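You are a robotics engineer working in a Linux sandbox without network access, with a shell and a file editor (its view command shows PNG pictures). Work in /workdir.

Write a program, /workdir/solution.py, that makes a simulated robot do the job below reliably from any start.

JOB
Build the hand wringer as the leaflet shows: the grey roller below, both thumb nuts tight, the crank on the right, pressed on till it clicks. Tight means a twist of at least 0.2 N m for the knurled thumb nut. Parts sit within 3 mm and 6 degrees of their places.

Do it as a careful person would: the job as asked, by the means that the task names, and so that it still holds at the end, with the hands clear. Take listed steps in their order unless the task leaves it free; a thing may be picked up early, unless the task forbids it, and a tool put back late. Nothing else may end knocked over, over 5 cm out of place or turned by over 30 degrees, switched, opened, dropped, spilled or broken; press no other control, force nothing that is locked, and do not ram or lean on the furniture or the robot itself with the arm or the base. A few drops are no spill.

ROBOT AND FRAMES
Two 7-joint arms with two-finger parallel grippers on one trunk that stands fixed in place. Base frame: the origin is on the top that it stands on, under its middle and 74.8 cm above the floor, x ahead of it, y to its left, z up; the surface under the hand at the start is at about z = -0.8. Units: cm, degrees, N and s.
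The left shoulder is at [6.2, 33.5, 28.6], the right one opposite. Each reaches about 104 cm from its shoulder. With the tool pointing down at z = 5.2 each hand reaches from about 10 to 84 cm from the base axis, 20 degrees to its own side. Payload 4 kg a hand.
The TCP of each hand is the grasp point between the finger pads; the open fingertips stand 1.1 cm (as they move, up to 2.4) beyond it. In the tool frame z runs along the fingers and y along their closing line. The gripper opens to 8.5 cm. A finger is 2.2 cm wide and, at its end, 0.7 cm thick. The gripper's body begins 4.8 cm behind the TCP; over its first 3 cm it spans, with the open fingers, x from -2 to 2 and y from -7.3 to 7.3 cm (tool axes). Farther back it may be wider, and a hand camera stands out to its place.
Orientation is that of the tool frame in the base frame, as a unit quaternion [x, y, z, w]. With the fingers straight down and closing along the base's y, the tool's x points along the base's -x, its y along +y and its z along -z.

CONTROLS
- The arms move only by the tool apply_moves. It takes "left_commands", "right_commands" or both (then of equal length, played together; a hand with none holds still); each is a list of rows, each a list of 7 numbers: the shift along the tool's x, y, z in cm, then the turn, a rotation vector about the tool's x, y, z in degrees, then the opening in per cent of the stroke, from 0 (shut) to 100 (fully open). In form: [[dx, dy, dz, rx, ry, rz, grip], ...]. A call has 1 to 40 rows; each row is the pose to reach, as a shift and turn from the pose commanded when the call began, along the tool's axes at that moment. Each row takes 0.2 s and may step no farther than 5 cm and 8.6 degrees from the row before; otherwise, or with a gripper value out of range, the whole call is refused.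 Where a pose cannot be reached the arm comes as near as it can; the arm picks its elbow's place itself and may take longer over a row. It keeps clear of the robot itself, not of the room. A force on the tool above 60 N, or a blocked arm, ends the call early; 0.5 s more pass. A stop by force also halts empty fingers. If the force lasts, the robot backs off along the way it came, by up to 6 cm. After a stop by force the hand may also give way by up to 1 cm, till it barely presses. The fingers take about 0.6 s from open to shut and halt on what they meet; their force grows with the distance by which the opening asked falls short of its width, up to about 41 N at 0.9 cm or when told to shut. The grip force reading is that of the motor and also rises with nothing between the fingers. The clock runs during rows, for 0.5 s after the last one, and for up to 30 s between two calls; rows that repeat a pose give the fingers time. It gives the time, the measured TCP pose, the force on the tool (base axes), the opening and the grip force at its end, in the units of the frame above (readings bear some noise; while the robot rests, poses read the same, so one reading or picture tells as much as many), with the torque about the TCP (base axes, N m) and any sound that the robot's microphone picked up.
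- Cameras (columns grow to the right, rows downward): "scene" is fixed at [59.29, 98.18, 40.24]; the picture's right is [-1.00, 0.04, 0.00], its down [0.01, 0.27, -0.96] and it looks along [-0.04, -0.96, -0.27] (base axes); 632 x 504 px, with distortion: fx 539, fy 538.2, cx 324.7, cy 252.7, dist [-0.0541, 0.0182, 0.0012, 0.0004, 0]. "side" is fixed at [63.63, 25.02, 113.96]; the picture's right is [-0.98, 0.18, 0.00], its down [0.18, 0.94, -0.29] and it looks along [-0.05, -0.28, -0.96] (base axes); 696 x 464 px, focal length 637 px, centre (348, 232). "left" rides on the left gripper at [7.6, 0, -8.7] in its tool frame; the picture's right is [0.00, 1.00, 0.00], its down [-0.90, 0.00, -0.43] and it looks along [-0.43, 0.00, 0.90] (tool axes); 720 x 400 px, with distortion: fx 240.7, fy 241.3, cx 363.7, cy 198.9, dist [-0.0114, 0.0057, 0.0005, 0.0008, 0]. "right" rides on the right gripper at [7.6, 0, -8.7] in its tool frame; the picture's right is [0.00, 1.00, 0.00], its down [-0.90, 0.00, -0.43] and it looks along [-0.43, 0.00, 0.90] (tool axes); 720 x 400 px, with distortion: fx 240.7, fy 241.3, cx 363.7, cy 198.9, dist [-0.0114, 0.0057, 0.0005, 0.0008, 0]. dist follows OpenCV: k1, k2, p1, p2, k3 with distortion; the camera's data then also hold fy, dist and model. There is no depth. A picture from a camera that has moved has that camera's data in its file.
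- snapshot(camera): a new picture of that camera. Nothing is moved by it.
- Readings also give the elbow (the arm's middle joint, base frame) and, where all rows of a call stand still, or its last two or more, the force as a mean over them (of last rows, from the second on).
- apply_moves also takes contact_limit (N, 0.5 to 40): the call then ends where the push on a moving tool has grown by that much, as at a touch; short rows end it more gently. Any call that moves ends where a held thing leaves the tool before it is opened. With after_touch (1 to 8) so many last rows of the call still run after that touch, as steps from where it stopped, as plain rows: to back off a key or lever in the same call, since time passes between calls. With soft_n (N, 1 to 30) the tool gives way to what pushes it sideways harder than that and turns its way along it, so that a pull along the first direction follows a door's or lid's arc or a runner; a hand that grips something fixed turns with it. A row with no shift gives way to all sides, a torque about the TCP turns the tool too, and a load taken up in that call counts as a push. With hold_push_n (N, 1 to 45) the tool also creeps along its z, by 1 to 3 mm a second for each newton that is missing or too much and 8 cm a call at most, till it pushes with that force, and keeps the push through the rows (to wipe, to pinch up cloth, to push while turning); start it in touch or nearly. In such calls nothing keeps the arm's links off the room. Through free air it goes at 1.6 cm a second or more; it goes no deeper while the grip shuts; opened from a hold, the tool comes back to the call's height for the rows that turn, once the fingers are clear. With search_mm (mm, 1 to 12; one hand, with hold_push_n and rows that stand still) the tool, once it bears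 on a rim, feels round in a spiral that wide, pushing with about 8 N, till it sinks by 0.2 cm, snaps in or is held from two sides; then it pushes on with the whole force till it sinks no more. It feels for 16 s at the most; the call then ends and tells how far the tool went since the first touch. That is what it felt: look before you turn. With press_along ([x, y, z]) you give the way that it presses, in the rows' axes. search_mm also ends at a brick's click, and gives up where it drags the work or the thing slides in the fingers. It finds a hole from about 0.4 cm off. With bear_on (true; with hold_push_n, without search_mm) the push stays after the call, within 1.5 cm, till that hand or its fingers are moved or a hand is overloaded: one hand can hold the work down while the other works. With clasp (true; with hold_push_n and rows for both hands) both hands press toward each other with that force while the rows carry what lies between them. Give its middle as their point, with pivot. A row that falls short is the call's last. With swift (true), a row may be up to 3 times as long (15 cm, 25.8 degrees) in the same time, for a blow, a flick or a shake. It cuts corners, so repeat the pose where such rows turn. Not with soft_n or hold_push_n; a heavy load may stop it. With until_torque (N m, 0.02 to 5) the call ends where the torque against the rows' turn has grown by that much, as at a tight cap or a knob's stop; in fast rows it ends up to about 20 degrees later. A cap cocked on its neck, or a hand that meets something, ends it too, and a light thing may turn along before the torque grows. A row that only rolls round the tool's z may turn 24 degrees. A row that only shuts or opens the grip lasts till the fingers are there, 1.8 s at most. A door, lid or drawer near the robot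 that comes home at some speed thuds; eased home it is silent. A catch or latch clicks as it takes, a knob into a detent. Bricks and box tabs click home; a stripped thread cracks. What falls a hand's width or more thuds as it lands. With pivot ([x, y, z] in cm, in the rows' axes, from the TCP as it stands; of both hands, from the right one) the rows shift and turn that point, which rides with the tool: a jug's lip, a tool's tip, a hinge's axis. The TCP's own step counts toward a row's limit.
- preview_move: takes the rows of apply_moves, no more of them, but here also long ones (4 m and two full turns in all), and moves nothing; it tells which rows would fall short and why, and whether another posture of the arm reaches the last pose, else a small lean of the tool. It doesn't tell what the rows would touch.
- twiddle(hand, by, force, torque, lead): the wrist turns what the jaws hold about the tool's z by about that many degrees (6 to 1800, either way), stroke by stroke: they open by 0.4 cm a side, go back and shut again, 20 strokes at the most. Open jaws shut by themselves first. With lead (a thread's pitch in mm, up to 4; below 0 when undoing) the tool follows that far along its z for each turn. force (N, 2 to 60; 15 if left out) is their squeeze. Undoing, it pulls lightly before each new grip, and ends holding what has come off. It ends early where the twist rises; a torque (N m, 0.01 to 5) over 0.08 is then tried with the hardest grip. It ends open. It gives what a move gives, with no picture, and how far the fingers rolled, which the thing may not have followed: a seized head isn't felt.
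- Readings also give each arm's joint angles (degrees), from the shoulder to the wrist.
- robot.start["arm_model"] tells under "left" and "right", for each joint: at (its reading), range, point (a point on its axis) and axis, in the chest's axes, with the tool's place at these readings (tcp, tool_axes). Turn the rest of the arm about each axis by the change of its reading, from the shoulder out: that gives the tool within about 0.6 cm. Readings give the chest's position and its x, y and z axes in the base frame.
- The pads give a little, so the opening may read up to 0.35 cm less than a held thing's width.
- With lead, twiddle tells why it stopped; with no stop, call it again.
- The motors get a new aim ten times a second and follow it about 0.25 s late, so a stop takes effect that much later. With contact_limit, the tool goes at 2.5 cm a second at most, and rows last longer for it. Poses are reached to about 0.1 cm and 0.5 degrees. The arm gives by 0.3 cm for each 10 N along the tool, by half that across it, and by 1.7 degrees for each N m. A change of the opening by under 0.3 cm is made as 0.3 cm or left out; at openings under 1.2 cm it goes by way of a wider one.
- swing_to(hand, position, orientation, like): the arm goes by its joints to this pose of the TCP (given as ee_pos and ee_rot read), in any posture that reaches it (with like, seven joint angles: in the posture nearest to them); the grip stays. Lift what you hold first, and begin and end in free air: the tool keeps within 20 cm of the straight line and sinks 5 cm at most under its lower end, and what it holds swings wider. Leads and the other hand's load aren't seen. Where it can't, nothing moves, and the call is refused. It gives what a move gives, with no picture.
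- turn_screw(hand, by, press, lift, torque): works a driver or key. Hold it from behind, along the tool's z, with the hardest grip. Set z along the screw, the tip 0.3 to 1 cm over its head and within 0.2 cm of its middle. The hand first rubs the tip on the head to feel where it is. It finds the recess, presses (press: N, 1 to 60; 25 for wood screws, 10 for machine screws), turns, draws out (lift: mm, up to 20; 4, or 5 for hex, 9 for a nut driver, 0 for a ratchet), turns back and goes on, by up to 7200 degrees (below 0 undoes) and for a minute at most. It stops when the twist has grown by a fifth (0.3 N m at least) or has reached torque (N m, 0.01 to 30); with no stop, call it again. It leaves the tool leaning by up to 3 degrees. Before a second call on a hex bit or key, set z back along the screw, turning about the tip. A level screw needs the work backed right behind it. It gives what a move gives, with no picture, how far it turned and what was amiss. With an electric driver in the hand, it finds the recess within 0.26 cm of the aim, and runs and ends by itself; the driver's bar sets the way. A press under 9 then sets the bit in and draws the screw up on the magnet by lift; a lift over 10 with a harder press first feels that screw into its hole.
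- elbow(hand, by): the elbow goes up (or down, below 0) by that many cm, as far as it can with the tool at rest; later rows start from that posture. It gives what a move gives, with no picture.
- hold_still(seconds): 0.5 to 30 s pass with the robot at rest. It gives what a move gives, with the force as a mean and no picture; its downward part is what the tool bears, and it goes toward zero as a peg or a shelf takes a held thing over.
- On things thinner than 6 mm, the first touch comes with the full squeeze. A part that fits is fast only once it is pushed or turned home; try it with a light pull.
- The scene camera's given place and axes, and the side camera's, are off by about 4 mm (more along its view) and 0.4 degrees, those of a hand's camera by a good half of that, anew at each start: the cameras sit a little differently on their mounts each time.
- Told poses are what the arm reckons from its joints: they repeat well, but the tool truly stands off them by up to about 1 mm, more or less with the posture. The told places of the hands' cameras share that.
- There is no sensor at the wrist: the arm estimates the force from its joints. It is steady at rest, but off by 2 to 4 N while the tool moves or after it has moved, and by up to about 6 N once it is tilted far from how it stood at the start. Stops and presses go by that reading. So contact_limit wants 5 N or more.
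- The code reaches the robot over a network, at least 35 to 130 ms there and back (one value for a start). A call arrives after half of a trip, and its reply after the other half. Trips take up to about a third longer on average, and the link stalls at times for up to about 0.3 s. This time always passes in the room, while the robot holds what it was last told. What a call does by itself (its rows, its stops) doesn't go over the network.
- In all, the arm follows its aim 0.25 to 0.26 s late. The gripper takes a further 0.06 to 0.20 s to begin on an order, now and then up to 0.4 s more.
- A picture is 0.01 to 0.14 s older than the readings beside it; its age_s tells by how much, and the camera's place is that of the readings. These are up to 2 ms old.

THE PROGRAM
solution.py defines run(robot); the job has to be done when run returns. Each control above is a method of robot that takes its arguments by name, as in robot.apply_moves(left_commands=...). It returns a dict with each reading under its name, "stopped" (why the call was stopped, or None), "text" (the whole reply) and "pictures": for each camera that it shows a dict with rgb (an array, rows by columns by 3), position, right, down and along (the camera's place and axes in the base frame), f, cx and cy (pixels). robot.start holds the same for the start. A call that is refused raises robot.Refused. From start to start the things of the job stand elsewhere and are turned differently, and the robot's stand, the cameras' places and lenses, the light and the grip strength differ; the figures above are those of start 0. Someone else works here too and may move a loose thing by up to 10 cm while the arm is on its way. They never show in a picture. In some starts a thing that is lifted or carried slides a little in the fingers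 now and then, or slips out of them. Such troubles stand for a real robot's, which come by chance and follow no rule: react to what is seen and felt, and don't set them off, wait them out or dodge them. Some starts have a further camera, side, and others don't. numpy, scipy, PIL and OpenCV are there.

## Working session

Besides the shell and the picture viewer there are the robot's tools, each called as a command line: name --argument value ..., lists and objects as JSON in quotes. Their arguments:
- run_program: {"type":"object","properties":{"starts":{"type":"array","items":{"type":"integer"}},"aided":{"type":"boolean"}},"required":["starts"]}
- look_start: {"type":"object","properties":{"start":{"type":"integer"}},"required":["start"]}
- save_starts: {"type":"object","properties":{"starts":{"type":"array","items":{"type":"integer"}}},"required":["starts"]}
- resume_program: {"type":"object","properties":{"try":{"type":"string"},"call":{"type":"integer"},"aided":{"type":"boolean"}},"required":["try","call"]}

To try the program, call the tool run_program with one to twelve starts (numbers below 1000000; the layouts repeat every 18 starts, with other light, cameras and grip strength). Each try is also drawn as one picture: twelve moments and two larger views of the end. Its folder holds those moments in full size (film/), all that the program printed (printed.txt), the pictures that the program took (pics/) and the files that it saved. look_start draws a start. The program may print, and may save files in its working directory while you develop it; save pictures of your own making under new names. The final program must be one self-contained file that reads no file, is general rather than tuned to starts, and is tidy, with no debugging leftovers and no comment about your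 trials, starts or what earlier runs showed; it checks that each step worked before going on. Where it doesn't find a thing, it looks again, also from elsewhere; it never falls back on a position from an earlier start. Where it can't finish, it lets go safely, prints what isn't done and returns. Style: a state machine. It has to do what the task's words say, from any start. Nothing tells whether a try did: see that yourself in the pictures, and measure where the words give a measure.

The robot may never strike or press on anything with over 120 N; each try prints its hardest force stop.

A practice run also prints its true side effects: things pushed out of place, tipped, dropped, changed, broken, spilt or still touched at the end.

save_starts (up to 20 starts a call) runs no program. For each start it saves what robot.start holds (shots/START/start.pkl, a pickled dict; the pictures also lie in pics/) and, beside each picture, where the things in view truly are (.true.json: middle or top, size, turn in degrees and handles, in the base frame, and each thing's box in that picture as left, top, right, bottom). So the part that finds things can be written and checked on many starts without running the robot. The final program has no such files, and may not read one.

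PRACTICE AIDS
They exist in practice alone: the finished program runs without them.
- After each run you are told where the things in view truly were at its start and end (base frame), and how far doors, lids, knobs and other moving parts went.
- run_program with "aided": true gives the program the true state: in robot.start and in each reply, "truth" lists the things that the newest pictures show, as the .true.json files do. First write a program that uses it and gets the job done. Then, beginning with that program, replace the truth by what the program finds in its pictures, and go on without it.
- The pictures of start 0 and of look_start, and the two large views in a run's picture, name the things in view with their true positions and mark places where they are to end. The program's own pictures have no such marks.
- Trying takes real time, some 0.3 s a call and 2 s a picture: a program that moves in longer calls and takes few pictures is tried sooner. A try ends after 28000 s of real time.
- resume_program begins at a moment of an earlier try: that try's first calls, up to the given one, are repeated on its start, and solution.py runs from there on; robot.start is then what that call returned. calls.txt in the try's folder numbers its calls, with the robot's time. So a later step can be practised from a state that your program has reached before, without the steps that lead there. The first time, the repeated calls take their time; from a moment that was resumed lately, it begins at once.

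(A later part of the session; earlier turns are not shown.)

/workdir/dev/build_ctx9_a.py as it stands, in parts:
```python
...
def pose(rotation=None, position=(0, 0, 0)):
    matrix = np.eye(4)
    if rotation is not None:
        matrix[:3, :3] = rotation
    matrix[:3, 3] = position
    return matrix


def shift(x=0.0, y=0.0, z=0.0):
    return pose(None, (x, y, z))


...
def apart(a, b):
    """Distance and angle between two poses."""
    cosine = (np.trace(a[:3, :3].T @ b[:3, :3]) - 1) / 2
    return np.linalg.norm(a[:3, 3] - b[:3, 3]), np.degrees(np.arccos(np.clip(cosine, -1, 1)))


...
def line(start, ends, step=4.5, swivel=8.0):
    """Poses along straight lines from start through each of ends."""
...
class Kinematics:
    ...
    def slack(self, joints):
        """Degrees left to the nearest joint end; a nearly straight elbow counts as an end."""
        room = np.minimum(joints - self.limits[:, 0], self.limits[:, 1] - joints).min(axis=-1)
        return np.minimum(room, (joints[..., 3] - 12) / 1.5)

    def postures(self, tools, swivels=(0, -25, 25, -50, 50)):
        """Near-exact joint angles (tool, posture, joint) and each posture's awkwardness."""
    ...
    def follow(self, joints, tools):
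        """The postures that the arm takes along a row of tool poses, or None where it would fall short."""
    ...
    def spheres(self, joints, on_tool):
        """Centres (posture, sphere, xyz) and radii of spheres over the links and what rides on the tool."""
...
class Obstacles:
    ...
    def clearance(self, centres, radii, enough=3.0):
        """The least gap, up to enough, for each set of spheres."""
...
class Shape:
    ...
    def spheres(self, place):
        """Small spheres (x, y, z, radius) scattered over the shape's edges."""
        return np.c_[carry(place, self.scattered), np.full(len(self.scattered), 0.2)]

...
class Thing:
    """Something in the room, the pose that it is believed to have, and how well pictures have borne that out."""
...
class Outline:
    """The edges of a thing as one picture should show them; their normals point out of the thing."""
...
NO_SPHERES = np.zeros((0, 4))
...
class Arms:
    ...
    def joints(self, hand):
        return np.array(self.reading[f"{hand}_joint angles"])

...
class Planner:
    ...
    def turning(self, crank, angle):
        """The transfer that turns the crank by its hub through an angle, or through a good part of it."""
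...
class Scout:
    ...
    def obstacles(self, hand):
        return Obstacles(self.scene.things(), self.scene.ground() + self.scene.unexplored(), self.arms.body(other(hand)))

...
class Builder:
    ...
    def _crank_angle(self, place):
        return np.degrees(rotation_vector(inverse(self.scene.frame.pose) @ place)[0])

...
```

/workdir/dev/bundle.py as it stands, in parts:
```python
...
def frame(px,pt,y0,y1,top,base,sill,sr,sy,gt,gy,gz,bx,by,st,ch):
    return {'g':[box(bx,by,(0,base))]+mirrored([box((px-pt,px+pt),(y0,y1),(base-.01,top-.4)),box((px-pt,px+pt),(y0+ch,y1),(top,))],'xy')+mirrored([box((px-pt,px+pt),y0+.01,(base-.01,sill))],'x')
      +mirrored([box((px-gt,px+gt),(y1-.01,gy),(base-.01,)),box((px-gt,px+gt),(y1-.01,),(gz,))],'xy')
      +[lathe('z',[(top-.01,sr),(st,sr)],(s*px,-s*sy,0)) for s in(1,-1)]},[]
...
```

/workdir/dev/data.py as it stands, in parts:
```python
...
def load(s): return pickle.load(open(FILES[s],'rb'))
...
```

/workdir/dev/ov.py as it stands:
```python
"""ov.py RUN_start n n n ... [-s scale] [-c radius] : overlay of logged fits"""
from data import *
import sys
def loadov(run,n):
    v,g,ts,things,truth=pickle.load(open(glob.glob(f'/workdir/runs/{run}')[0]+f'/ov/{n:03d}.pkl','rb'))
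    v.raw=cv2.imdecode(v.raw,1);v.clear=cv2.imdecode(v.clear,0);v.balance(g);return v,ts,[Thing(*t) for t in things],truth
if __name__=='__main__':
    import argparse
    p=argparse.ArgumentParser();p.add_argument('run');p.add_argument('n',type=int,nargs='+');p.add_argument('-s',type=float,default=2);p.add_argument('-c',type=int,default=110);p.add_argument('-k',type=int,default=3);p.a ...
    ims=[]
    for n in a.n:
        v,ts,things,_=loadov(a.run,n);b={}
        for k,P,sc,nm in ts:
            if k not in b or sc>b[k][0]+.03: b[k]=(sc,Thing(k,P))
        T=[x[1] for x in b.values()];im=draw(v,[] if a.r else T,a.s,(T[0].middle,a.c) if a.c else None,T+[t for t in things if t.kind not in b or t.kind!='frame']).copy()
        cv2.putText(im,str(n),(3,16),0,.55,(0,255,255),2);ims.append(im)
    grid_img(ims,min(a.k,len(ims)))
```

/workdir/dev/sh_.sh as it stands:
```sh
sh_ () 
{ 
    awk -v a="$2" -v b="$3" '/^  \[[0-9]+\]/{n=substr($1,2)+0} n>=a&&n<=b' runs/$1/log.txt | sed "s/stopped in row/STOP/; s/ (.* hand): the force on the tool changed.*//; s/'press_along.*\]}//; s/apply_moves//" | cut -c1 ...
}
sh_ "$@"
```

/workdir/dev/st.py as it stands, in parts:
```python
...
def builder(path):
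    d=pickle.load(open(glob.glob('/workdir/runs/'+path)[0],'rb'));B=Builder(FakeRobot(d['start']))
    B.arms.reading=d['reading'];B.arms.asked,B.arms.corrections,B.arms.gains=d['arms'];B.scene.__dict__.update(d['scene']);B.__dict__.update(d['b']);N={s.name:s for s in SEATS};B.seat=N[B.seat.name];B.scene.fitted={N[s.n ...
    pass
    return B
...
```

```bash
cd /workdir; bash dev/sh_.sh 051_start234 336 410 | grep -v "search\|fit " | cut -c1-150; cd dev; cat > t.py <<'E'
from st import *
B=builder('051_start234/st379_choose.pkl')
A=B.arms;cr=[t for t in B.scene.loose if t.kind=='crank'][0]
print('angle',B._crank_angle(cr.pose),A.joints('left'))
for it in range(6):
    T=B.planner.turning(cr,-B._crank_angle(cr.pose));B.transfer=T;h=T.hand;K=A.kinematics[h]
    tool=T.start@T.grasp.tool;on=B.scene.frame.pose@T.goal@T.grasp.tool;goal=tool@shift(z=-6)
    print(h,T.cost,'to',B._crank_angle(B.scene.frame.pose@T.goal))
    then=line(goal,[tool,on],2.0);(ends,),(aw,)=K.postures(goal);sl=K.slack(ends);c=aw+np.abs(ends-A.joints(h)).max(axis=1)/120+np.maximum(15-sl,0)/4
    O=B.scout.obstacles(h)
    for k,i in enumerate([i for i in np.argsort(c) if sl[i]>0]):
        o=K.follow(ends[i],[goal,*then])
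        n=len(then)+1
        while K.follow(ends[i],[goal,*then][:n]) is None and n>1: n-=1
        oo=K.follow(ends[i],[goal,*then][:n])
        print('  ',k,ends[i].round(),round(c[i],1),n,'/',len(then)+1,None if oo is None else (oo[-1].round(),O.clearance(*K.spheres(oo,NO_SPHERES)).min().round(1)))
    B.planner.failures.append((h,tool))
print(K.limits)
E
python3 t.py
```

```text
  [338] choose t=816 cpu=95 
  [338] next_step t=816 cpu=95 
  [338] choose t=816 cpu=95 
== crank: right cost 14.3 fitting False lean 5>5 w2.36
  [338] approach t=816 cpu=99 
  [341] grip t=829 cpu=99 
      #342  right {'contact_limit': 8.0} F[-0.2, 0.5, -0.8] M[-0.12, 0.06, 0.12] o4.41 p[20.61, 18.57, 3.56] 
  [343] lift t=834 cpu=99 
  [344] carry_over t=835 cpu=99 
  [346] set_down t=839 cpu=99 
      #347  right {'contact_limit': 5} F[-0.5, 0.3, -0.1] M[0.01, -0.12, 0.18] o2.4 p[25.47, 3.73, 3.65] STOP 9
  [350] choose t=844 cpu=99 
== crank: left cost 4.6 fitting True lean 13>15 w2.36
  [350] approach t=844 cpu=100 
  [353] grip t=853 cpu=100 
      #354  left {'contact_limit': 8.0} F[1.2, 0.6, 0.5] M[0.09, -0.08, -0.03] o4.41 p[25.85, 4.19, 3.47] 
  [355] lift t=858 cpu=100 
  [356] carry_over t=860 cpu=100 
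  [358] back_up t=863 cpu=100 [4.46 0.12 2.82]
      #360  right {'contact_limit': 8.0} F[0.5, -0.4, -1.7] M[0.04, 0.17, 0.15] o0.0 p[53.7, -15.69, 9.53] 
  [360] align t=868 cpu=100 [4.47 0.11 2.81]
      #361  left {'contact_limit': 8.0} F[0.5, 1.1, -0.5] M[-0.18, -0.09, -0.01] o2.4 p[33.46, 5.29, 10.29] 
  [362] insert t=870 cpu=101 [2.12 0.03 0.38]
      #363  left {'contact_limit': 8.0} F[0.2, 1.4, -1.7] M[-0.14, 0.07, 0.07] o2.4 p[34.84, 3.72, 10.2] STOP 19
  [363] press t=875 cpu=101 [0.03 0.12 0.34]
      #364  left {} F[-3.5, 4.7, -0.4] M[-0.05, 0.02, 0.11] o2.4 p[34.83, 3.73, 10.17] 
      #365  left {} F[-8.8, 9.3, 0.7] M[-0.06, -0.02, 0.09] o2.4 p[34.86, 3.72, 10.16] 
      #366  left {} F[-12.0, 13.1, 2.1] M[-0.08, 0.06, 0.08] o2.4 p[34.88, 3.71, 10.1] 
      #367  left {} F[-15.6, 16.8, 3.4] M[-0.01, 0.11, 0.09] o2.4 p[34.9, 3.7, 10.09] 
      #368  left {} F[-17.2, 18.2, 6.2] M[0.1, 0.26, 0.03] o2.4 p[34.97, 3.63, 10.13] heard: snap
      #369  left {} F[-5.0, 6.3, -1.0] M[-0.04, 0.17, 0.0] o2.4 p[34.92, 3.7, 10.12] 
      #370  left {} F[-2.0, 3.0, -3.0] M[0.0, 0.07, 0.04] o2.4 p[34.89, 3.73, 10.13] 
  [371] release t=885 cpu=101 [-0.04  0.13  0.36]
  [374] inspect t=888 cpu=101 
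  [379] choose t=897 cpu=102 
== crank: left cost 8.0 fitting True lean 46>47 w2.36
  [379] approach t=897 cpu=102 
crank: there is no clear way for the left arm
  [379] recover t=897 cpu=102 
  [379] choose t=897 cpu=102 
== crank: left cost 8.0 fitting True lean 46>47 w2.36
  [379] approach t=897 cpu=103 
crank: there is no clear way for the left arm
  [379] recover t=897 cpu=103 
  [379] choose t=897 cpu=103 
== crank: left cost 12.2 fitting True lean 46>47 w2.36
  [379] approach t=897 cpu=103 
crank: there is no clear way for the left arm
  [379] recover t=897 cpu=103 
  [379] choose t=897 cpu=103 
== crank: left cost 12.2 fitting True lean 46>47 w2.36
  [379] approach t=897 cpu=104 
crank: there is no clear way for the left arm
  [379] recover t=897 cpu=104 
  [379] choose t=897 cpu=104 
== crank: left cost 15.4 fitting True lean 24>43 w2.36
  [379] approach t=897 cpu=104 
      #381 swing_to left {} F[1.0, 0.2, 0.2] M[0.1, -0.17, -0.07] o4.32 p[36.37, 4.57, 28.04] 
      like [  49.    5.   26.  116.  -37.   49. -101.] got [48.0, 4.6, 24.8, 115.7, -36.6, 48.9, -101.7]
      #382 swing_to left {} F[1.0, 0.2, 0.1] M[0.07, 0.07, 0.01] o4.32 p[35.48, 6.72, 28.04] 
      like [-34.  41. -96. 108.  31.  59. -26.] got [-34.5, 38.7, -94.6, 107.6, 27.6, 57.5, -23.2]
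      #383 swing_to left {} F[1.3, -0.6, -0.1] M[0.33, -0.15, 0.11] o4.32 p[35.47, 6.64, 15.87] 
      like [-26.  46. -79. 120.  44.  39. -32.] got [-25.7, 45.0, -78.1, 120.1, 41.7, 38.4, -30.0]
  [385] grip t=912 cpu=105 
      #386  left {'contact_limit': 8.0} F[1.1, -0.5, 0.5] M[0.18, -0.02, 0.11] o4.32 p[35.3, 4.19, 10.47] 
  [387] turn_down t=917 cpu=105 [-0.11  0.08  0.74]
  [388] release t=921 cpu=105 [-0.13  0.12  0.87]
  [391] inspect t=924 cpu=105 
  [395] choose t=931 cpu=106 
== crank: left cost 4.1 fitting True lean 15>26 w2.36
  [395] approach t=931 cpu=106 
  [398] grip t=943 cpu=107 
      #399  left {'contact_limit': 8.0} F[0.2, 0.0, 1.0] M[0.03, -0.27, 0.12] o4.32 p[35.08, 3.66, 10.27] 
  [400] turn_down t=948 cpu=107 [-0.13  0.07  0.67]
  [401] release t=950 cpu=107 [-0.12  0.02  0.53]
  [404] choose t=953 cpu=107 
  [404] next_step t=953 cpu=107 
  [404] finish t=953 cpu=107 
The wringer is built.
angle 89.01745279875551 [ 45.9  10.1  24.  122.4 -47.3  41.5 -88.2]
left 7.96131119900212 to 0.0006176807388437651
   0 [  6.  36.   0. 114. -52.  61.  72.] 1.3 16 / 16 (array([121.,  62.,  67., 117., -15.,  32.,  -6.]), np.float64(-6.7))
   1 [-20.  42. -39. 114. -29.  45.  50.] 2.2 16 / 16 (array([116.,  55.,  56., 117.,   7.,  31., -27.]), np.float64(-6.3))
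   2 [ 32.  42.  39. 114. -65.  81.  85.] 2.4 16 / 16 (array([125.,  72.,  79., 117., -37.,  39.,  15.]), np.float64(-6.8))
   3 [-34.  56. -66. 114.   5.  40.  16.] 2.9 16 / 16 (array([ 98.,  44.,  27., 116.,  44.,  41., -64.]), np.float64(-3.8))
   4 [   6.   36.    0.  114.  128.  -61. -108.] 3.4 13 / 16 (array([ 104.,   40.,   56.,  124.,  161.,  -20., -173.]), np.float64(-1.6))
   5 [ 32.  42.  39. 114. 115. -81. -95.] 3.6 16 / 16 (array([ 125.,   72.,   79.,  117.,  143.,  -39., -165.]), np.float64(-6.8))
   6 [ 46.  56.  66. 114. -74. 103.  93.] 3.7 16 / 16 (array([126.,  90.,  97., 118., -59.,  57.,  36.]), np.float64(-5.6))
   7 [146. -56. 114. 114.   5.  40.  16.] 4.1 7 / 16 (array([168., -39., 131., 125.,  11.,  18.,   5.]), np.float64(3.0))
   8 [  46.   56.   66.  114.  106. -103.  -87.] 4.3 16 / 16 (array([ 126.,   90.,   97.,  117.,  121.,  -58., -144.]), np.float64(-5.6))
   9 [160. -42. 141. 114. -29.  45.  50.] 4.7 6 / 16 (array([172., -37., 145., 123., -30.,  25.,  48.]), np.float64(3.0))
   10 [-134.  -56. -114.  114.  -74.  103.   93.] 4.9 16 / 16 (array([-57., -90., -83., 114., -60.,  58.,  36.]), np.float64(-5.6))
   11 [-148.  -42. -141.  114.  -65.   81.   85.] 5.2 16 / 16 (array([ -59.,  -72., -101.,  114.,  -37.,   39.,   16.]), np.float64(-6.7))
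   12 [ -20.   42.  -39.  114.  151.  -45. -130.] 5.7 10 / 16 (array([  52.,   24.,    8.,  126.,  169.,  -15., -170.]), np.float64(3.0))
   13 [-134.  -56. -114.  114.  106. -103.  -87.] 5.7 16 / 16 (array([ -57.,  -90.,  -83.,  114.,  120.,  -58., -144.]), np.float64(-5.5))
   14 [-148.  -42. -141.  114.  115.  -81.  -95.] 6.4 16 / 16 (array([ -59.,  -72., -101.,  114.,  143.,  -39., -164.]), np.float64(-6.7))
   15 [ 160.  -42.  141.  114.  151.  -45. -130.] 8.3 6 / 16 (array([ 172.,  -37.,  145.,  123.,  150.,  -25., -132.]), np.float64(3.0))
left 7.961311343849221 to 0.0006176807388437651
   0 [   6.   36.    0.  114.  -52.   61. -108.] 0.3 13 / 16 (array([ 104.,   40.,   56.,  124.,  -19.,   20., -173.]), np.float64(-1.6))
   1 [ 32.  42.  39. 114. -65.  81. -95.] 1.3 16 / 16 (array([ 125.,   72.,   79.,  117.,  -37.,   39., -165.]), np.float64(-6.8))
   2 [ -20.   42.  -39.  114.  -29.   45. -130.] 1.6 10 / 16 (array([  52.,   24.,    8.,  126.,  -11.,   15., -170.]), np.float64(3.0))
   3 [ 46.  56.  66. 114. -74. 103. -87.] 2.7 16 / 16 (array([ 126.,   90.,   97.,  118.,  -59.,   57., -144.]), np.float64(-5.6))
   4 [  6.  36.   0. 114. 128. -61.  72.] 3.4 16 / 16 (array([121.,  62.,  67., 117., 165., -32.,  -6.]), np.float64(-6.7))
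   5 [ 32.  42.  39. 114. 115. -81.  85.] 3.7 16 / 16 (array([125.,  72.,  79., 117., 143., -39.,  15.]), np.float64(-6.8))
   6 [ -34.   56.  -66.  114.    5.   40. -164.] 3.7 6 / 16 (array([ -16.,   46.,  -54.,  120.,    9.,   22., -173.]), np.float64(3.0))
   7 [  46.   56.   66.  114.  106. -103.   93.] 4.5 16 / 16 (array([126.,  90.,  97., 117., 121., -58.,  36.]), np.float64(-5.6))
   8 [ 160.  -42.  141.  114.  -29.   45. -130.] 4.6 6 / 16 (array([ 172.,  -37.,  145.,  123.,  -30.,   25., -132.]), np.float64(3.0))
   9 [-134.  -56. -114.  114.  -74.  103.  -87.] 4.9 16 / 16 (array([ -57.,  -90.,  -83.,  114.,  -60.,   58., -144.]), np.float64(-5.6))
   10 [ 146.  -56.  114.  114.    5.   40. -164.] 5.0 6 / 16 (array([ 160.,  -46.,  125.,  123.,   10.,   22., -171.]), np.float64(3.0))
   11 [-148.  -42. -141.  114.  -65.   81.  -95.] 5.2 16 / 16 (array([ -59.,  -72., -101.,  114.,  -37.,   39., -164.]), np.float64(-6.7))
   12 [-20.  42. -39. 114. 151. -45.  50.] 5.7 10 / 16 (array([ 52.,  24.,   8., 126., 169., -15.,  10.]), np.float64(3.0))
   13 [-134.  -56. -114.  114.  106. -103.   93.] 5.7 16 / 16 (array([-57., -90., -83., 114., 120., -58.,  36.]), np.float64(-5.6))
   14 [-148.  -42. -141.  114.  115.  -81.   85.] 6.4 16 / 16 (array([ -59.,  -72., -101.,  114.,  143.,  -39.,   16.]), np.float64(-6.7))
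   15 [160. -42. 141. 114. 151. -45.  50.] 8.3 6 / 16 (array([172., -37., 145., 123., 150., -25.,  48.]), np.float64(3.0))
left 12.202053998127372 to 0.0006176807388437651
   0 [  6.  36.   0. 114. -52.  61.  72.] 1.3 16 / 16 (array([121.,  62.,  67., 117., -15.,  32.,  -6.]), np.float64(-6.7))
   1 [-20.  42. -39. 114. -29.  45.  50.] 2.2 16 / 16 (array([116.,  55.,  56., 117.,   7.,  31., -27.]), np.float64(-6.3))
   2 [ 32.  42.  39. 114. -65.  81.  85.] 2.4 16 / 16 (array([125.,  72.,  79., 117., -37.,  39.,  15.]), np.float64(-6.8))
   3 [-34.  56. -66. 114.   5.  40.  16.] 2.9 16 / 16 (array([ 98.,  44.,  27., 116.,  44.,  41., -64.]), np.float64(-3.8))
   4 [   6.   36.    0.  114.  128.  -61. -108.] 3.4 13 / 16 (array([ 104.,   40.,   56.,  124.,  161.,  -20., -173.]), np.float64(-1.6))
   5 [ 32.  42.  39. 114. 115. -81. -95.] 3.6 16 / 16 (array([ 125.,   72.,   79.,  117.,  143.,  -39., -165.]), np.float64(-6.8))
   6 [ 46.  56.  66. 114. -74. 103.  93.] 3.7 16 / 16 (array([126.,  90.,  97., 118., -59.,  57.,  36.]), np.float64(-5.6))
   7 [146. -56. 114. 114.   5.  40.  16.] 4.1 7 / 16 (array([168., -39., 131., 125.,  11.,  18.,   5.]), np.float64(3.0))
   8 [  46.   56.   66.  114.  106. -103.  -87.] 4.3 16 / 16 (array([ 126.,   90.,   97.,  117.,  121.,  -58., -144.]), np.float64(-5.6))
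   9 [160. -42. 141. 114. -29.  45.  50.] 4.7 6 / 16 (array([172., -37., 145., 123., -30.,  25.,  48.]), np.float64(3.0))
   10 [-134.  -56. -114.  114.  -74.  103.   93.] 4.9 16 / 16 (array([-57., -90., -83., 114., -60.,  58.,  36.]), np.float64(-5.6))
   11 [-148.  -42. -141.  114.  -65.   81.   85.] 5.2 16 / 16 (array([ -59.,  -72., -101.,  114.,  -37.,   39.,   16.]), np.float64(-6.7))
   12 [ -20.   42.  -39.  114.  151.  -45. -130.] 5.7 10 / 16 (array([  52.,   24.,    8.,  126.,  169.,  -15., -170.]), np.float64(3.0))
   13 [-134.  -56. -114.  114.  106. -103.  -87.] 5.7 16 / 16 (array([ -57.,  -90.,  -83.,  114.,  120.,  -58., -144.]), np.float64(-5.5))
   14 [-148.  -42. -141.  114.  115.  -81.  -95.] 6.4 16 / 16 (array([ -59.,  -72., -101.,  114.,  143.,  -39., -164.]), np.float64(-6.7))
   15 [ 160.  -42.  141.  114.  151.  -45. -130.] 8.3 6 / 16 (array([ 172.,  -37.,  145.,  123.,  150.,  -25., -132.]), np.float64(3.0))
left 12.202053998127374 to 0.0006176807388437651
   0 [   6.   36.    0.  114.  -52.   61. -108.] 0.3 13 / 16 (array([ 104.,   40.,   56.,  124.,  -19.,   20., -173.]), np.float64(-1.6))
   1 [ 32.  42.  39. 114. -65.  81. -95.] 1.3 16 / 16 (array([ 125.,   72.,   79.,  117.,  -37.,   39., -165.]), np.float64(-6.8))
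   2 [ -20.   42.  -39.  114.  -29.   45. -130.] 1.6 10 / 16 (array([  52.,   24.,    8.,  126.,  -11.,   15., -170.]), np.float64(3.0))
   3 [ 46.  56.  66. 114. -74. 103. -87.] 2.7 16 / 16 (array([ 126.,   90.,   97.,  118.,  -59.,   57., -144.]), np.float64(-5.6))
   4 [  6.  36.   0. 114. 128. -61.  72.] 3.4 16 / 16 (array([121.,  62.,  67., 117., 165., -32.,  -6.]), np.float64(-6.7))
   5 [ 32.  42.  39. 114. 115. -81.  85.] 3.7 16 / 16 (array([125.,  72.,  79., 117., 143., -39.,  15.]), np.float64(-6.8))
   6 [ -34.   56.  -66.  114.    5.   40. -164.] 3.7 6 / 16 (array([ -16.,   46.,  -54.,  120.,    9.,   22., -173.]), np.float64(3.0))
   7 [  46.   56.   66.  114.  106. -103.   93.] 4.5 16 / 16 (array([126.,  90.,  97., 117., 121., -58.,  36.]), np.float64(-5.6))
   8 [ 160.  -42.  141.  114.  -29.   45. -130.] 4.6 6 / 16 (array([ 172.,  -37.,  145.,  123.,  -30.,   25., -132.]), np.float64(3.0))
   9 [-134.  -56. -114.  114.  -74.  103.  -87.] 4.9 16 / 16 (array([ -57.,  -90.,  -83.,  114.,  -60.,   58., -144.]), np.float64(-5.6))
   10 [ 146.  -56.  114.  114.    5.   40. -164.] 5.0 6 / 16 (array([ 160.,  -46.,  125.,  123.,   10.,   22., -171.]), np.float64(3.0))
   11 [-148.  -42. -141.  114.  -65.   81.  -95.] 5.2 16 / 16 (array([ -59.,  -72., -101.,  114.,  -37.,   39., -164.]), np.float64(-6.7))
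   12 [-20.  42. -39. 114. 151. -45.  50.] 5.7 10 / 16 (array([ 52.,  24.,   8., 126., 169., -15.,  10.]), np.float64(3.0))
   13 [-134.  -56. -114.  114.  106. -103.   93.] 5.7 16 / 16 (array([-57., -90., -83., 114., 120., -58.,  36.]), np.float64(-5.6))
   14 [-148.  -42. -141.  114.  115.  -81.   85.] 6.4 16 / 16 (array([ -59.,  -72., -101.,  114.,  143.,  -39.,   16.]), np.float64(-6.7))
   15 [160. -42. 141. 114. 151. -45.  50.] 8.3 6 / 16 (array([172., -37., 145., 123., 150., -25.,  48.]), np.float64(3.0))
left 15.449333352093078 to 29.672910998730643
   0 [ 24.  19.   0. 122. -39.  38.  50.] 1.1 12 / 12 (array([118.,  55.,  63., 119.,  -8.,  29., -11.]), np.float64(-6.5))
   1 [-17.  28. -56. 122.   2.  30.   8.] 1.8 12 / 12 (array([ 96.,  40.,  26., 118.,  44.,  39., -63.]), np.float64(-1.4))
   2 [ 65.  28.  56. 122. -60.  57.  71.] 2.3 12 / 12 (array([124.,  69.,  80., 119., -41.,  38.,  21.]), np.float64(-6.7))
   3 [-28.  45. -82. 122.  42.  39. -32.] 2.9 12 / 12 (array([ 55.,  44., -33., 117.,  71.,  70., -87.]), np.float64(3.0))
   4 [152. -45.  98. 122.  42.  39. -32.] 3.3 5 / 12 (array([169., -40., 118., 127.,  55.,  27., -45.]), np.float64(3.0))
   5 [ 76.  45.  82. 122. -71.  79.  82.] 3.4 12 / 12 (array([125.,  83.,  95., 119., -59.,  54.,  38.]), np.float64(-6.0))
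   6 [-104.  -45.  -98.  122.  -71.   79.   82.] 3.8 12 / 12 (array([-58., -83., -85., 116., -59.,  54.,  38.]), np.float64(-5.8))
   7 [  65.   28.   56.  122.  120.  -57. -109.] 3.9 12 / 12 (array([ 124.,   69.,   80.,  119.,  139.,  -38., -159.]), np.float64(-6.7))
   8 [-115.  -28. -124.  122.  -60.   57.   71.] 4.1 12 / 12 (array([ -60.,  -69., -100.,  116.,  -41.,   38.,   21.]), np.float64(-6.6))
   9 [  24.   19.    0.  122.  141.  -38. -130.] 4.1 8 / 12 (array([  84.,   28.,   38.,  126.,  164.,  -17., -170.]), np.float64(3.0))
   10 [ 76.  45.  82. 122. 109. -79. -98.] 4.3 12 / 12 (array([ 125.,   84.,   95.,  119.,  121.,  -54., -142.]), np.float64(-6.0))
   11 [163. -28. 124. 122.   2.  30.   8.] 4.4 4 / 12 (array([171., -35., 134., 125.,   7.,  19.,   6.]), np.float64(3.0))
   12 [-104.  -45.  -98.  122.  109.  -79.  -98.] 4.7 12 / 12 (array([ -58.,  -84.,  -85.,  116.,  121.,  -54., -142.]), np.float64(-5.8))
   13 [-115.  -28. -124.  122.  120.  -57. -109.] 5.6 12 / 12 (array([ -60.,  -69., -101.,  116.,  139.,  -38., -159.]), np.float64(-6.6))
   14 [ -28.   45.  -82.  122. -138.  -39.  148.] 6.4 12 / 12 (array([  55.,   44.,  -33.,  117., -109.,  -70.,   93.]), np.float64(3.0))
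   15 [ 152.  -45.   98.  122. -138.  -39.  148.] 6.8 5 / 12 (array([ 169.,  -40.,  118.,  127., -125.,  -26.,  135.]), np.float64(3.0))
left 15.449333363355507 to 29.672910998730643
   0 [  24.   19.    0.  122.  -39.   38. -130.] 0.4 8 / 12 (array([  84.,   28.,   38.,  126.,  -16.,   17., -170.]), np.float64(3.0))
   1 [  65.   28.   56.  122.  -60.   57. -109.] 1.3 12 / 12 (array([ 124.,   69.,   80.,  119.,  -41.,   38., -159.]), np.float64(-6.7))
   2 [ 76.  45.  82. 122. -71.  79. -98.] 2.5 12 / 12 (array([ 125.,   83.,   95.,  119.,  -59.,   54., -142.]), np.float64(-6.0))
   3 [-104.  -45.  -98.  122.  -71.   79.  -98.] 3.6 12 / 12 (array([ -58.,  -83.,  -85.,  116.,  -59.,   54., -142.]), np.float64(-5.8))
   4 [ 65.  28.  56. 122. 120. -57.  71.] 3.9 12 / 12 (array([124.,  69.,  80., 119., 139., -38.,  21.]), np.float64(-6.7))
   5 [-28.  45. -82. 122.  42.  39. 148.] 4.0 12 / 12 (array([ 55.,  44., -33., 117.,  71.,  70.,  93.]), np.float64(3.0))
   6 [-115.  -28. -124.  122.  -60.   57. -109.] 4.1 12 / 12 (array([ -60.,  -69., -100.,  116.,  -41.,   38., -159.]), np.float64(-6.6))
   7 [ 24.  19.   0. 122. 141. -38.  50.] 4.1 12 / 12 (array([118.,  55.,  63., 119., 172., -29., -11.]), np.float64(-6.5))
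   8 [152. -45.  98. 122.  42.  39. 148.] 4.4 5 / 12 (array([168., -40., 118., 127.,  55.,  27., 135.]), np.float64(3.0))
   9 [ 76.  45.  82. 122. 109. -79.  82.] 4.4 12 / 12 (array([125.,  83.,  95., 119., 121., -54.,  38.]), np.float64(-6.0))
   10 [ -17.   28.  -56.  122.    2.   30. -172.] 4.8 2 / 12 (array([ -12.,   31.,  -51.,  121.,    5.,   26., -174.]), np.float64(3.0))
   11 [-104.  -45.  -98.  122.  109.  -79.   82.] 4.8 12 / 12 (array([-58., -84., -85., 116., 121., -54.,  38.]), np.float64(-5.8))
   12 [ -28.   45.  -82.  122. -138.  -39.  -32.] 5.3 12 / 12 (array([  55.,   44.,  -33.,  117., -109.,  -70.,  -87.]), np.float64(3.0))
   13 [-115.  -28. -124.  122.  120.  -57.   71.] 5.6 12 / 12 (array([ -60.,  -69., -101.,  116.,  139.,  -38.,   21.]), np.float64(-6.6))
   14 [ 152.  -45.   98.  122. -138.  -39.  -32.] 5.7 5 / 12 (array([ 169.,  -40.,  118.,  127., -125.,  -26.,  -45.]), np.float64(3.0))
   15 [ 163.  -28.  124.  122.    2.   30. -172.] 6.7 4 / 12 (array([ 171.,  -35.,  134.,  125.,    7.,   19., -174.]), np.float64(3.0))
[[-175.  175.]
 [-126.  126.]
 [-175.  175.]
 [   2.  145.]
 [-175.  175.]
 [-117.  117.]
 [-175.  175.]]
```

```bash
cd /workdir; cat src/35_fit.py | sed -n 1,150p; sed -n '/^def search/,/^def /p' src/38_search.py; grep -n "GLIMPSED *[,=]" src/*.py | head -3
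```

```text
# ---------------------------------------------------------------- fitting shapes to pictures

class Thing:
    """Something in the room, the pose that it is believed to have, and how well pictures have borne that out."""

    def __init__(self, kind, place):
        self.kind, self.shape, self.pose, self.score = kind, SHAPES[kind], place, 0.0

    @property
    def middle(self):
        return carry(self.pose, self.shape.middle)

    def hides(self, view, points, behind=0.0):
        """Whether the thing covers the points, or those that lie so much farther along the same rays."""
        eye, local = (carry(inverse(self.pose), p) for p in (view.pose[:3, 3], points))
        return self.shape.hides(eye, local + behind * unit(local - eye))

    def overlaps(self, other):
        return (other.shape.distances(carry(inverse(other.pose) @ self.pose, self.shape.inner)) < 0.1).mean() > 0.15


def best(*things):
    return max(things, key=lambda thing: thing.score)


def in_sight(view, points, others):
    shown = view.shows(view.project(points))
    for thing in others:
        if shown.any():
            shown[shown] = ~thing.hides(view, points[shown])
    return shown


class Outline:
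    """The edges of a thing as one picture should show them; their normals point out of the thing."""

    def __init__(self, thing, view, others=(), most=1500):
        shape, others = thing.shape, [other for other in others if other is not thing]
        eye = carry(inverse(thing.pose), view.pose[:3, 3])
        seen, rim, thinning = shape.edges_seen(eye, most)
        shown = in_sight(view, carry(thing.pose, np.vstack([shape.points[seen], shape.inner])), others)
        self.inner = carry(thing.pose, shape.inner[shown[len(seen):]])
        self.share = shown[:len(seen)].mean() if len(seen) else 0.0
        seen, rim = seen[shown[:len(seen)]], rim[shown[:len(seen)]]
        local, tangents = shape.points[seen], shape.tangents[seen]
        outward = unit(np.cross(tangents, local - eye))
        outward *= np.where((outward * (shape.normal_a + shape.normal_b)[seen]).sum(1) < 0, -1, 1)[:, None]
        beside = local + outward * (3.2 / view.focal[0] * carry(inverse(view.pose) @ thing.pose, local)[:, 2:])
        rim[rim] = np.isinf(shape.entry(eye, beside[rim])[0])
        self.view, self.paint, self.rim, self.outer = view, shape.paints[0], rim, carry(thing.pose, beside[rim])
        self.points = carry(thing.pose, local)
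        self.pixels, self.slopes = view.project(self.points), view.slopes(self.points)
        along, out = ((self.slopes @ (v @ thing.pose[:3, :3].T)[..., None])[..., 0] for v in (tangents, outward))
        self.normals = unit(along)[:, ::-1] * [1, -1]
        self.normals *= np.where((self.normals * out).sum(1) < 0, -1, 1)[:, None]
        self.lengths = np.linalg.norm(along, axis=1) * shape.lengths[seen] * thinning
        self.bins = np.int32(np.arctan2(*self.normals.T[::-1]) / np.pi * View.BINS + View.BINS + 0.5) % View.BINS

    def matches(self, reach):
        """For each edge sample, how many pixels outward the likeliest edge lies, and how distinct it is."""
        steps = np.arange(-reach - 1.5, reach + 1.51, 0.5)
        places = self.pixels[:, None] + steps[:, None] * self.normals[:, None]
        aside = (self.normals[:, ::-1] * [1, -1])[:, None]
        profiles = sample(self.view.image, np.array([places - aside, places, places + aside]))
        across = np.linalg.norm((profiles[:, :, 2:] - profiles[:, :, :-2]).mean(axis=0), axis=-1)
        along = np.linalg.norm(profiles[2] - profiles[0], axis=-1)[:, 2:-2] / 2
        before, at, after = across[:, :-2], across[:, 1:-1], across[:, 2:]
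        distinct = at ** 2 / (at ** 2 + 2 * along ** 2 + 30) * ((at >= before) & (at > after))
        best = (distinct * at ** 0.25 * np.exp(-1.4 * (steps[2:-2] / reach) ** 2)).argmax(axis=1)
        before, at, after, distinct = (a[np.arange(len(best)), best] for a in (before, at, after, distinct))
        return steps[2:-2][best] + np.clip((after - before) / (2 * at - before - after + 1e-6), -1, 1) / 4, distinct

    def equations(self, reach):
        """Each sample's miss in pixels and its weight in a least-squares fit."""
        misses, distinct = self.matches(reach)
        weights = distinct * np.minimum(self.lengths / 4, 1.5) * np.where(self.rim, 1, 0.6)
        return misses, weights / (1 + (misses / (0.4 * reach)) ** 2) * (1.5 / reach)

    def rates(self, axes):
        """How the samples' pixels move outward with shifts along and turns about the given axes."""
        pulls = (self.normals[:, None] @ self.slopes)[:, 0] @ axes[:3, :3]
        return np.c_[pulls, np.cross(carry(inverse(axes), self.points), pulls)]

    def colour(self, offsets):
        """How well the thing's colour fills the outline and ends there, for each offset of the thing."""
        chart = self.view.paint(self.paint)
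        inside, outside = (self.view.look_up(chart, self._shifted(points, offsets)).mean(axis=1) if len(points) else 0.3
                           for points in (self.inner, self.outer))
        return inside - outside

    def scan(self, offsets, slack):
        """A rough agreement with the picture for each offset of the thing."""
        edges = self.view.look_up(self.view.edges(slack), self._shifted(self.points, offsets), self.bins)
        return np.float32(edges) @ self._importance() + 0.3 * self.colour(offsets)

    def agreement(self):
        """From about 0 where the picture shows nothing of the kind to 1 where every edge is in its place."""
        misses, distinct = self.matches(2.0)
        edges = (np.sqrt(distinct) * np.exp(-0.5 * (misses / 0.8) ** 2)) @ self._importance()
        return 0.7 * edges + 0.3 * np.mean(self.colour(np.zeros((1, 3))))

    def _importance(self):
        """The edges within the outline count nearly as much as the outline, however few they are."""
        totals = np.where(self.rim, self.lengths @ self.rim, self.lengths @ ~self.rim)
        weights = self.lengths / (totals + 0.1 * self.lengths.sum())
        return weights / weights.sum()

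    def _shifted(self, points, offsets):
        moves = np.float32(offsets) @ np.float32(self.view.slopes(points)).reshape(-1, 3).T
        return moves.reshape(len(offsets), -1, 2) + np.float32(self.view.project(points))


def outlines(thing, views, others=(), most=1500):
    drawn = (Outline(thing, view, others, most) for view in views)
    return [outline for outline in drawn if len(outline.points) > 5]


def agreement(thing, views, others=()):
    """How well the pictures bear out a thing's pose; it counts for less where none of them shows much of it."""
    drawn = outlines(thing, views, others)
    if not drawn:
        return 0.0
    mean = np.average([o.agreement() for o in drawn], weights=[o.lengths.sum() ** 2 for o in drawn])
    return mean * min(1.0, 0.4 + 2 * max(o.share for o in drawn))


def stiffness(spread):
    """Weights that hold a fit near its first guess, from spreads in cm and in degrees."""
    return 1 / np.r_[spread[:3], np.radians(spread[3:])] ** 2


def fit(kind, guess, views, others, spread, axes=None, reaches=(4, 3, 3, 2, 2, 1.5)):
    """A thing moved from a guessed pose onto the pictures' edges, by about the spread along and about the axes."""
    thing = Thing(kind, guess)
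    axes = shift(*thing.middle) if axes is None else axes
    first, hold, step = inverse(axes) @ thing.pose, np.diag(stiffness(spread)), np.zeros(6)
    if kind in SPIN_AXIS:
        spin = first[:3, SPIN_AXIS[kind]]
        hold[3:, 3:] += 1e8 * np.outer(spin, spin)
    for reach in reaches:
        normal, pull = hold.copy(), -hold @ step
        for outline in outlines(thing, views, others):
            (misses, weights), rates = outline.equations(reach), outline.rates(axes)
            normal += rates.T @ (weights[:, None] * rates)
            pull += rates.T @ (weights * misses)
        step += np.linalg.solve(normal, pull)
        thing.pose = axes @ nudge(step) @ first
    thing.score = agreement(thing, views, others)
    return thing
def search(kind, views, others, poses, offsets, spread=LEVEL, axes=None, slack=1.5):
    """The best fit among the poses, each tried at all the offsets."""
    guesses = []
    for place in poses:
        drawn = outlines(Thing(kind, place), views, others, most=200)
        if drawn:
            scores = sum(o.share * o.scan(offsets, slack) for o in drawn) / (sum(o.share for o in drawn) + 0.2)
            for _ in range(3 if len(poses) == 1 < len(offsets) else 1):
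                peak = offsets[scores.argmax()]
                guesses.append((scores.max(), shift(*peak) @ place))
                scores -= np.linalg.norm(offsets - peak, axis=1) < 0.25
    reaches = (3 * slack, 3 * slack, 2 * slack, 3, 2, 2, 1.5)
    return best(Thing(kind, poses[0]), *(fit(kind, guess, views, others, spread, axes, reaches)
                                         for _, guess in sorted(guesses, key=lambda guess: -guess[0])[:3]))


def likely_spots(kind, views, known, board, near=(0, 0), radius=np.inf):
src/38_search.py:5:FRAME_KEPT, GLIMPSED, LIKELY, FOUND, SURE = 0.33, 0.42, 0.48, 0.54, 0.65
```

```bash
cd /workdir/dev; cat > t.py <<'E'
from ov import *
rows=[]
for d in sorted(glob.glob('/workdir/runs/04[2-9]_*')+glob.glob('/workdir/runs/051_*')):
    run=d.split('/')[-1]
    for f in sorted(glob.glob(d+'/ov/*.pkl')):
        n=int(f[-7:-4]);_,_,ts,_,_=pickle.load(open(f,'rb'))
        held=[t for t in ts if t[3]=='held']
        if not held: continue
        fr=[t for t in ts if t[0]=='frame']
        if not fr: continue
        v,ts,things,truth=loadov(run,n)
        F=Thing('frame',fr[0][1]);others=[t for t in things if t.kind!='frame']+[Thing(held[0][0],held[0][1])]
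        o=Outline(F,v,others)
        rows.append((run,n,held[0][0],o.share,fr[0][2],fr[-1][2],*apart(fr[0][1],fr[-1][1])))
pickle.dump(rows,open('shares.pkl','wb'))
import collections
for k in sorted(set(r[2] for r in rows)):
    a=np.array([r[3:] for r in rows if r[2]==k]);print(k,len(a),'share',np.percentile(a[:,0],[0,5,50]).round(2),'score',np.percentile(a[:,1],[0,5,50]).round(2))
for r in rows:
    if r[4]<.55 or r[5]>r[4]+.05: print(r[:3],np.round(r[3:],2))
E
time python3 t.py
```

```text
bar 91 share [0.31 0.31 0.32] score [0.63 0.7  0.75]
block 182 share [0.55 0.64 0.75] score [0.66 0.7  0.78]
crank 34 share [0.27 0.27 0.28] score [0.61 0.69 0.75]
grey roller 134 share [0.22 0.25 0.29] score [0.25 0.49 0.75]
liner 206 share [0.16 0.2  0.82] score [0.27 0.54 0.76]
nut 185 share [0.19 0.27 0.44] score [0.57 0.69 0.77]
spring 180 share [0.63 0.65 0.71] score [0.65 0.7  0.79]
yellow roller 91 share [0.19 0.21 0.32] score [0.3  0.45 0.65]
('043_start127', 88, 'yellow roller') [0.21 0.48 0.48 0.06 0.1 ]
('043_start127', 90, 'yellow roller') [0.32 0.52 0.52 0.04 0.23]
('043_start129', 77, 'yellow roller') [0.21 0.48 0.55 0.16 1.46]
('043_start132', 63, 'liner') [0.17 0.37 0.44 0.64 3.67]
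('043_start132', 65, 'liner') [0.21 0.34 0.63 0.8  3.72]
('043_start134', 67, 'yellow roller') [0.21 0.54 0.53 0.06 0.35]
('043_start135', 87, 'yellow roller') [0.2  0.45 0.44 0.08 0.13]
('043_start135', 89, 'yellow roller') [0.32 0.48 0.48 0.03 0.07]
('044_start136', 52, 'liner') [0.18 0.41 0.48 0.46 2.37]
('045_start146', 72, 'yellow roller') [0.29 0.45 0.46 0.02 0.17]
('045_start146', 74, 'yellow roller') [0.37 0.6  0.66 0.03 0.26]
('045_start156', 91, 'yellow roller') [0.2  0.48 0.48 0.05 0.12]
('045_start156', 93, 'yellow roller') [0.32 0.48 0.43 0.05 0.19]
('046_start204', 116, 'grey roller') [0.32 0.44 0.76 1.39 2.81]
('046_start204', 144, 'grey roller') [0.29 0.49 0.73 0.5  0.6 ]
('046_start204', 178, 'grey roller') [0.28 0.49 0.75 0.5  2.72]
('046_start204', 192, 'grey roller') [0.36 0.55 0.56 0.09 0.8 ]
('046_start204', 200, 'grey roller') [0.23 0.49 0.5  0.01 0.16]
('046_start204', 222, 'grey roller') [0.3  0.25 0.76 1.8  2.31]
('046_start204', 234, 'grey roller') [0.37 0.49 0.79 0.07 1.67]
('046_start204', 244, 'grey roller') [0.35 0.43 0.73 0.22 1.65]
('046_start204', 461, 'grey roller') [0.22 0.37 0.64 0.95 1.16]
('046_start204', 492, 'grey roller') [0.35 0.52 0.7  0.79 0.23]
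('046_start204', 530, 'grey roller') [0.26 0.49 0.62 0.37 0.78]
('046_start210', 89, 'yellow roller') [0.22 0.48 0.48 0.07 0.19]
('046_start210', 91, 'yellow roller') [0.34 0.49 0.49 0.04 0.13]
('046_start212', 86, 'yellow roller') [0.21 0.47 0.37 0.69 6.04]
('046_start215', 87, 'yellow roller') [0.33 0.55 0.55 0.02 0.08]
('047_start204', 96, 'liner') [0.17 0.4  0.46 0.87 5.51]
('047_start204', 98, 'liner') [0.2  0.33 0.62 0.91 5.05]
('048_start217', 108, 'yellow roller') [0.21 0.43 0.48 0.95 5.9 ]
('048_start217', 112, 'yellow roller') [0.24 0.3  0.53 1.   5.74]
('048_start222', 83, 'liner') [0.19 0.5  0.42 0.72 3.58]
('048_start225', 95, 'yellow roller') [0.19 0.44 0.44 0.06 0.33]
('049_start222', 75, 'liner') [0.19 0.51 0.5  0.03 0.23]
('049_start227', 103, 'yellow roller') [0.33 0.62 0.69 0.08 0.2 ]
('049_start228', 105, 'yellow roller') [0.22 0.42 0.42 0.09 0.17]
('051_start240', 47, 'liner') [0.16 0.53 0.53 0.04 0.14]
('051_start240', 81, 'liner') [0.18 0.32 0.35 0.19 0.67]
('051_start240', 86, 'liner') [0.19 0.27 0.45 0.41 4.53]
('051_start240', 90, 'liner') [0.18 0.39 0.57 0.61 3.53]
real	0m17.482s
user	0m15.094s
sys	0m1.650s
```

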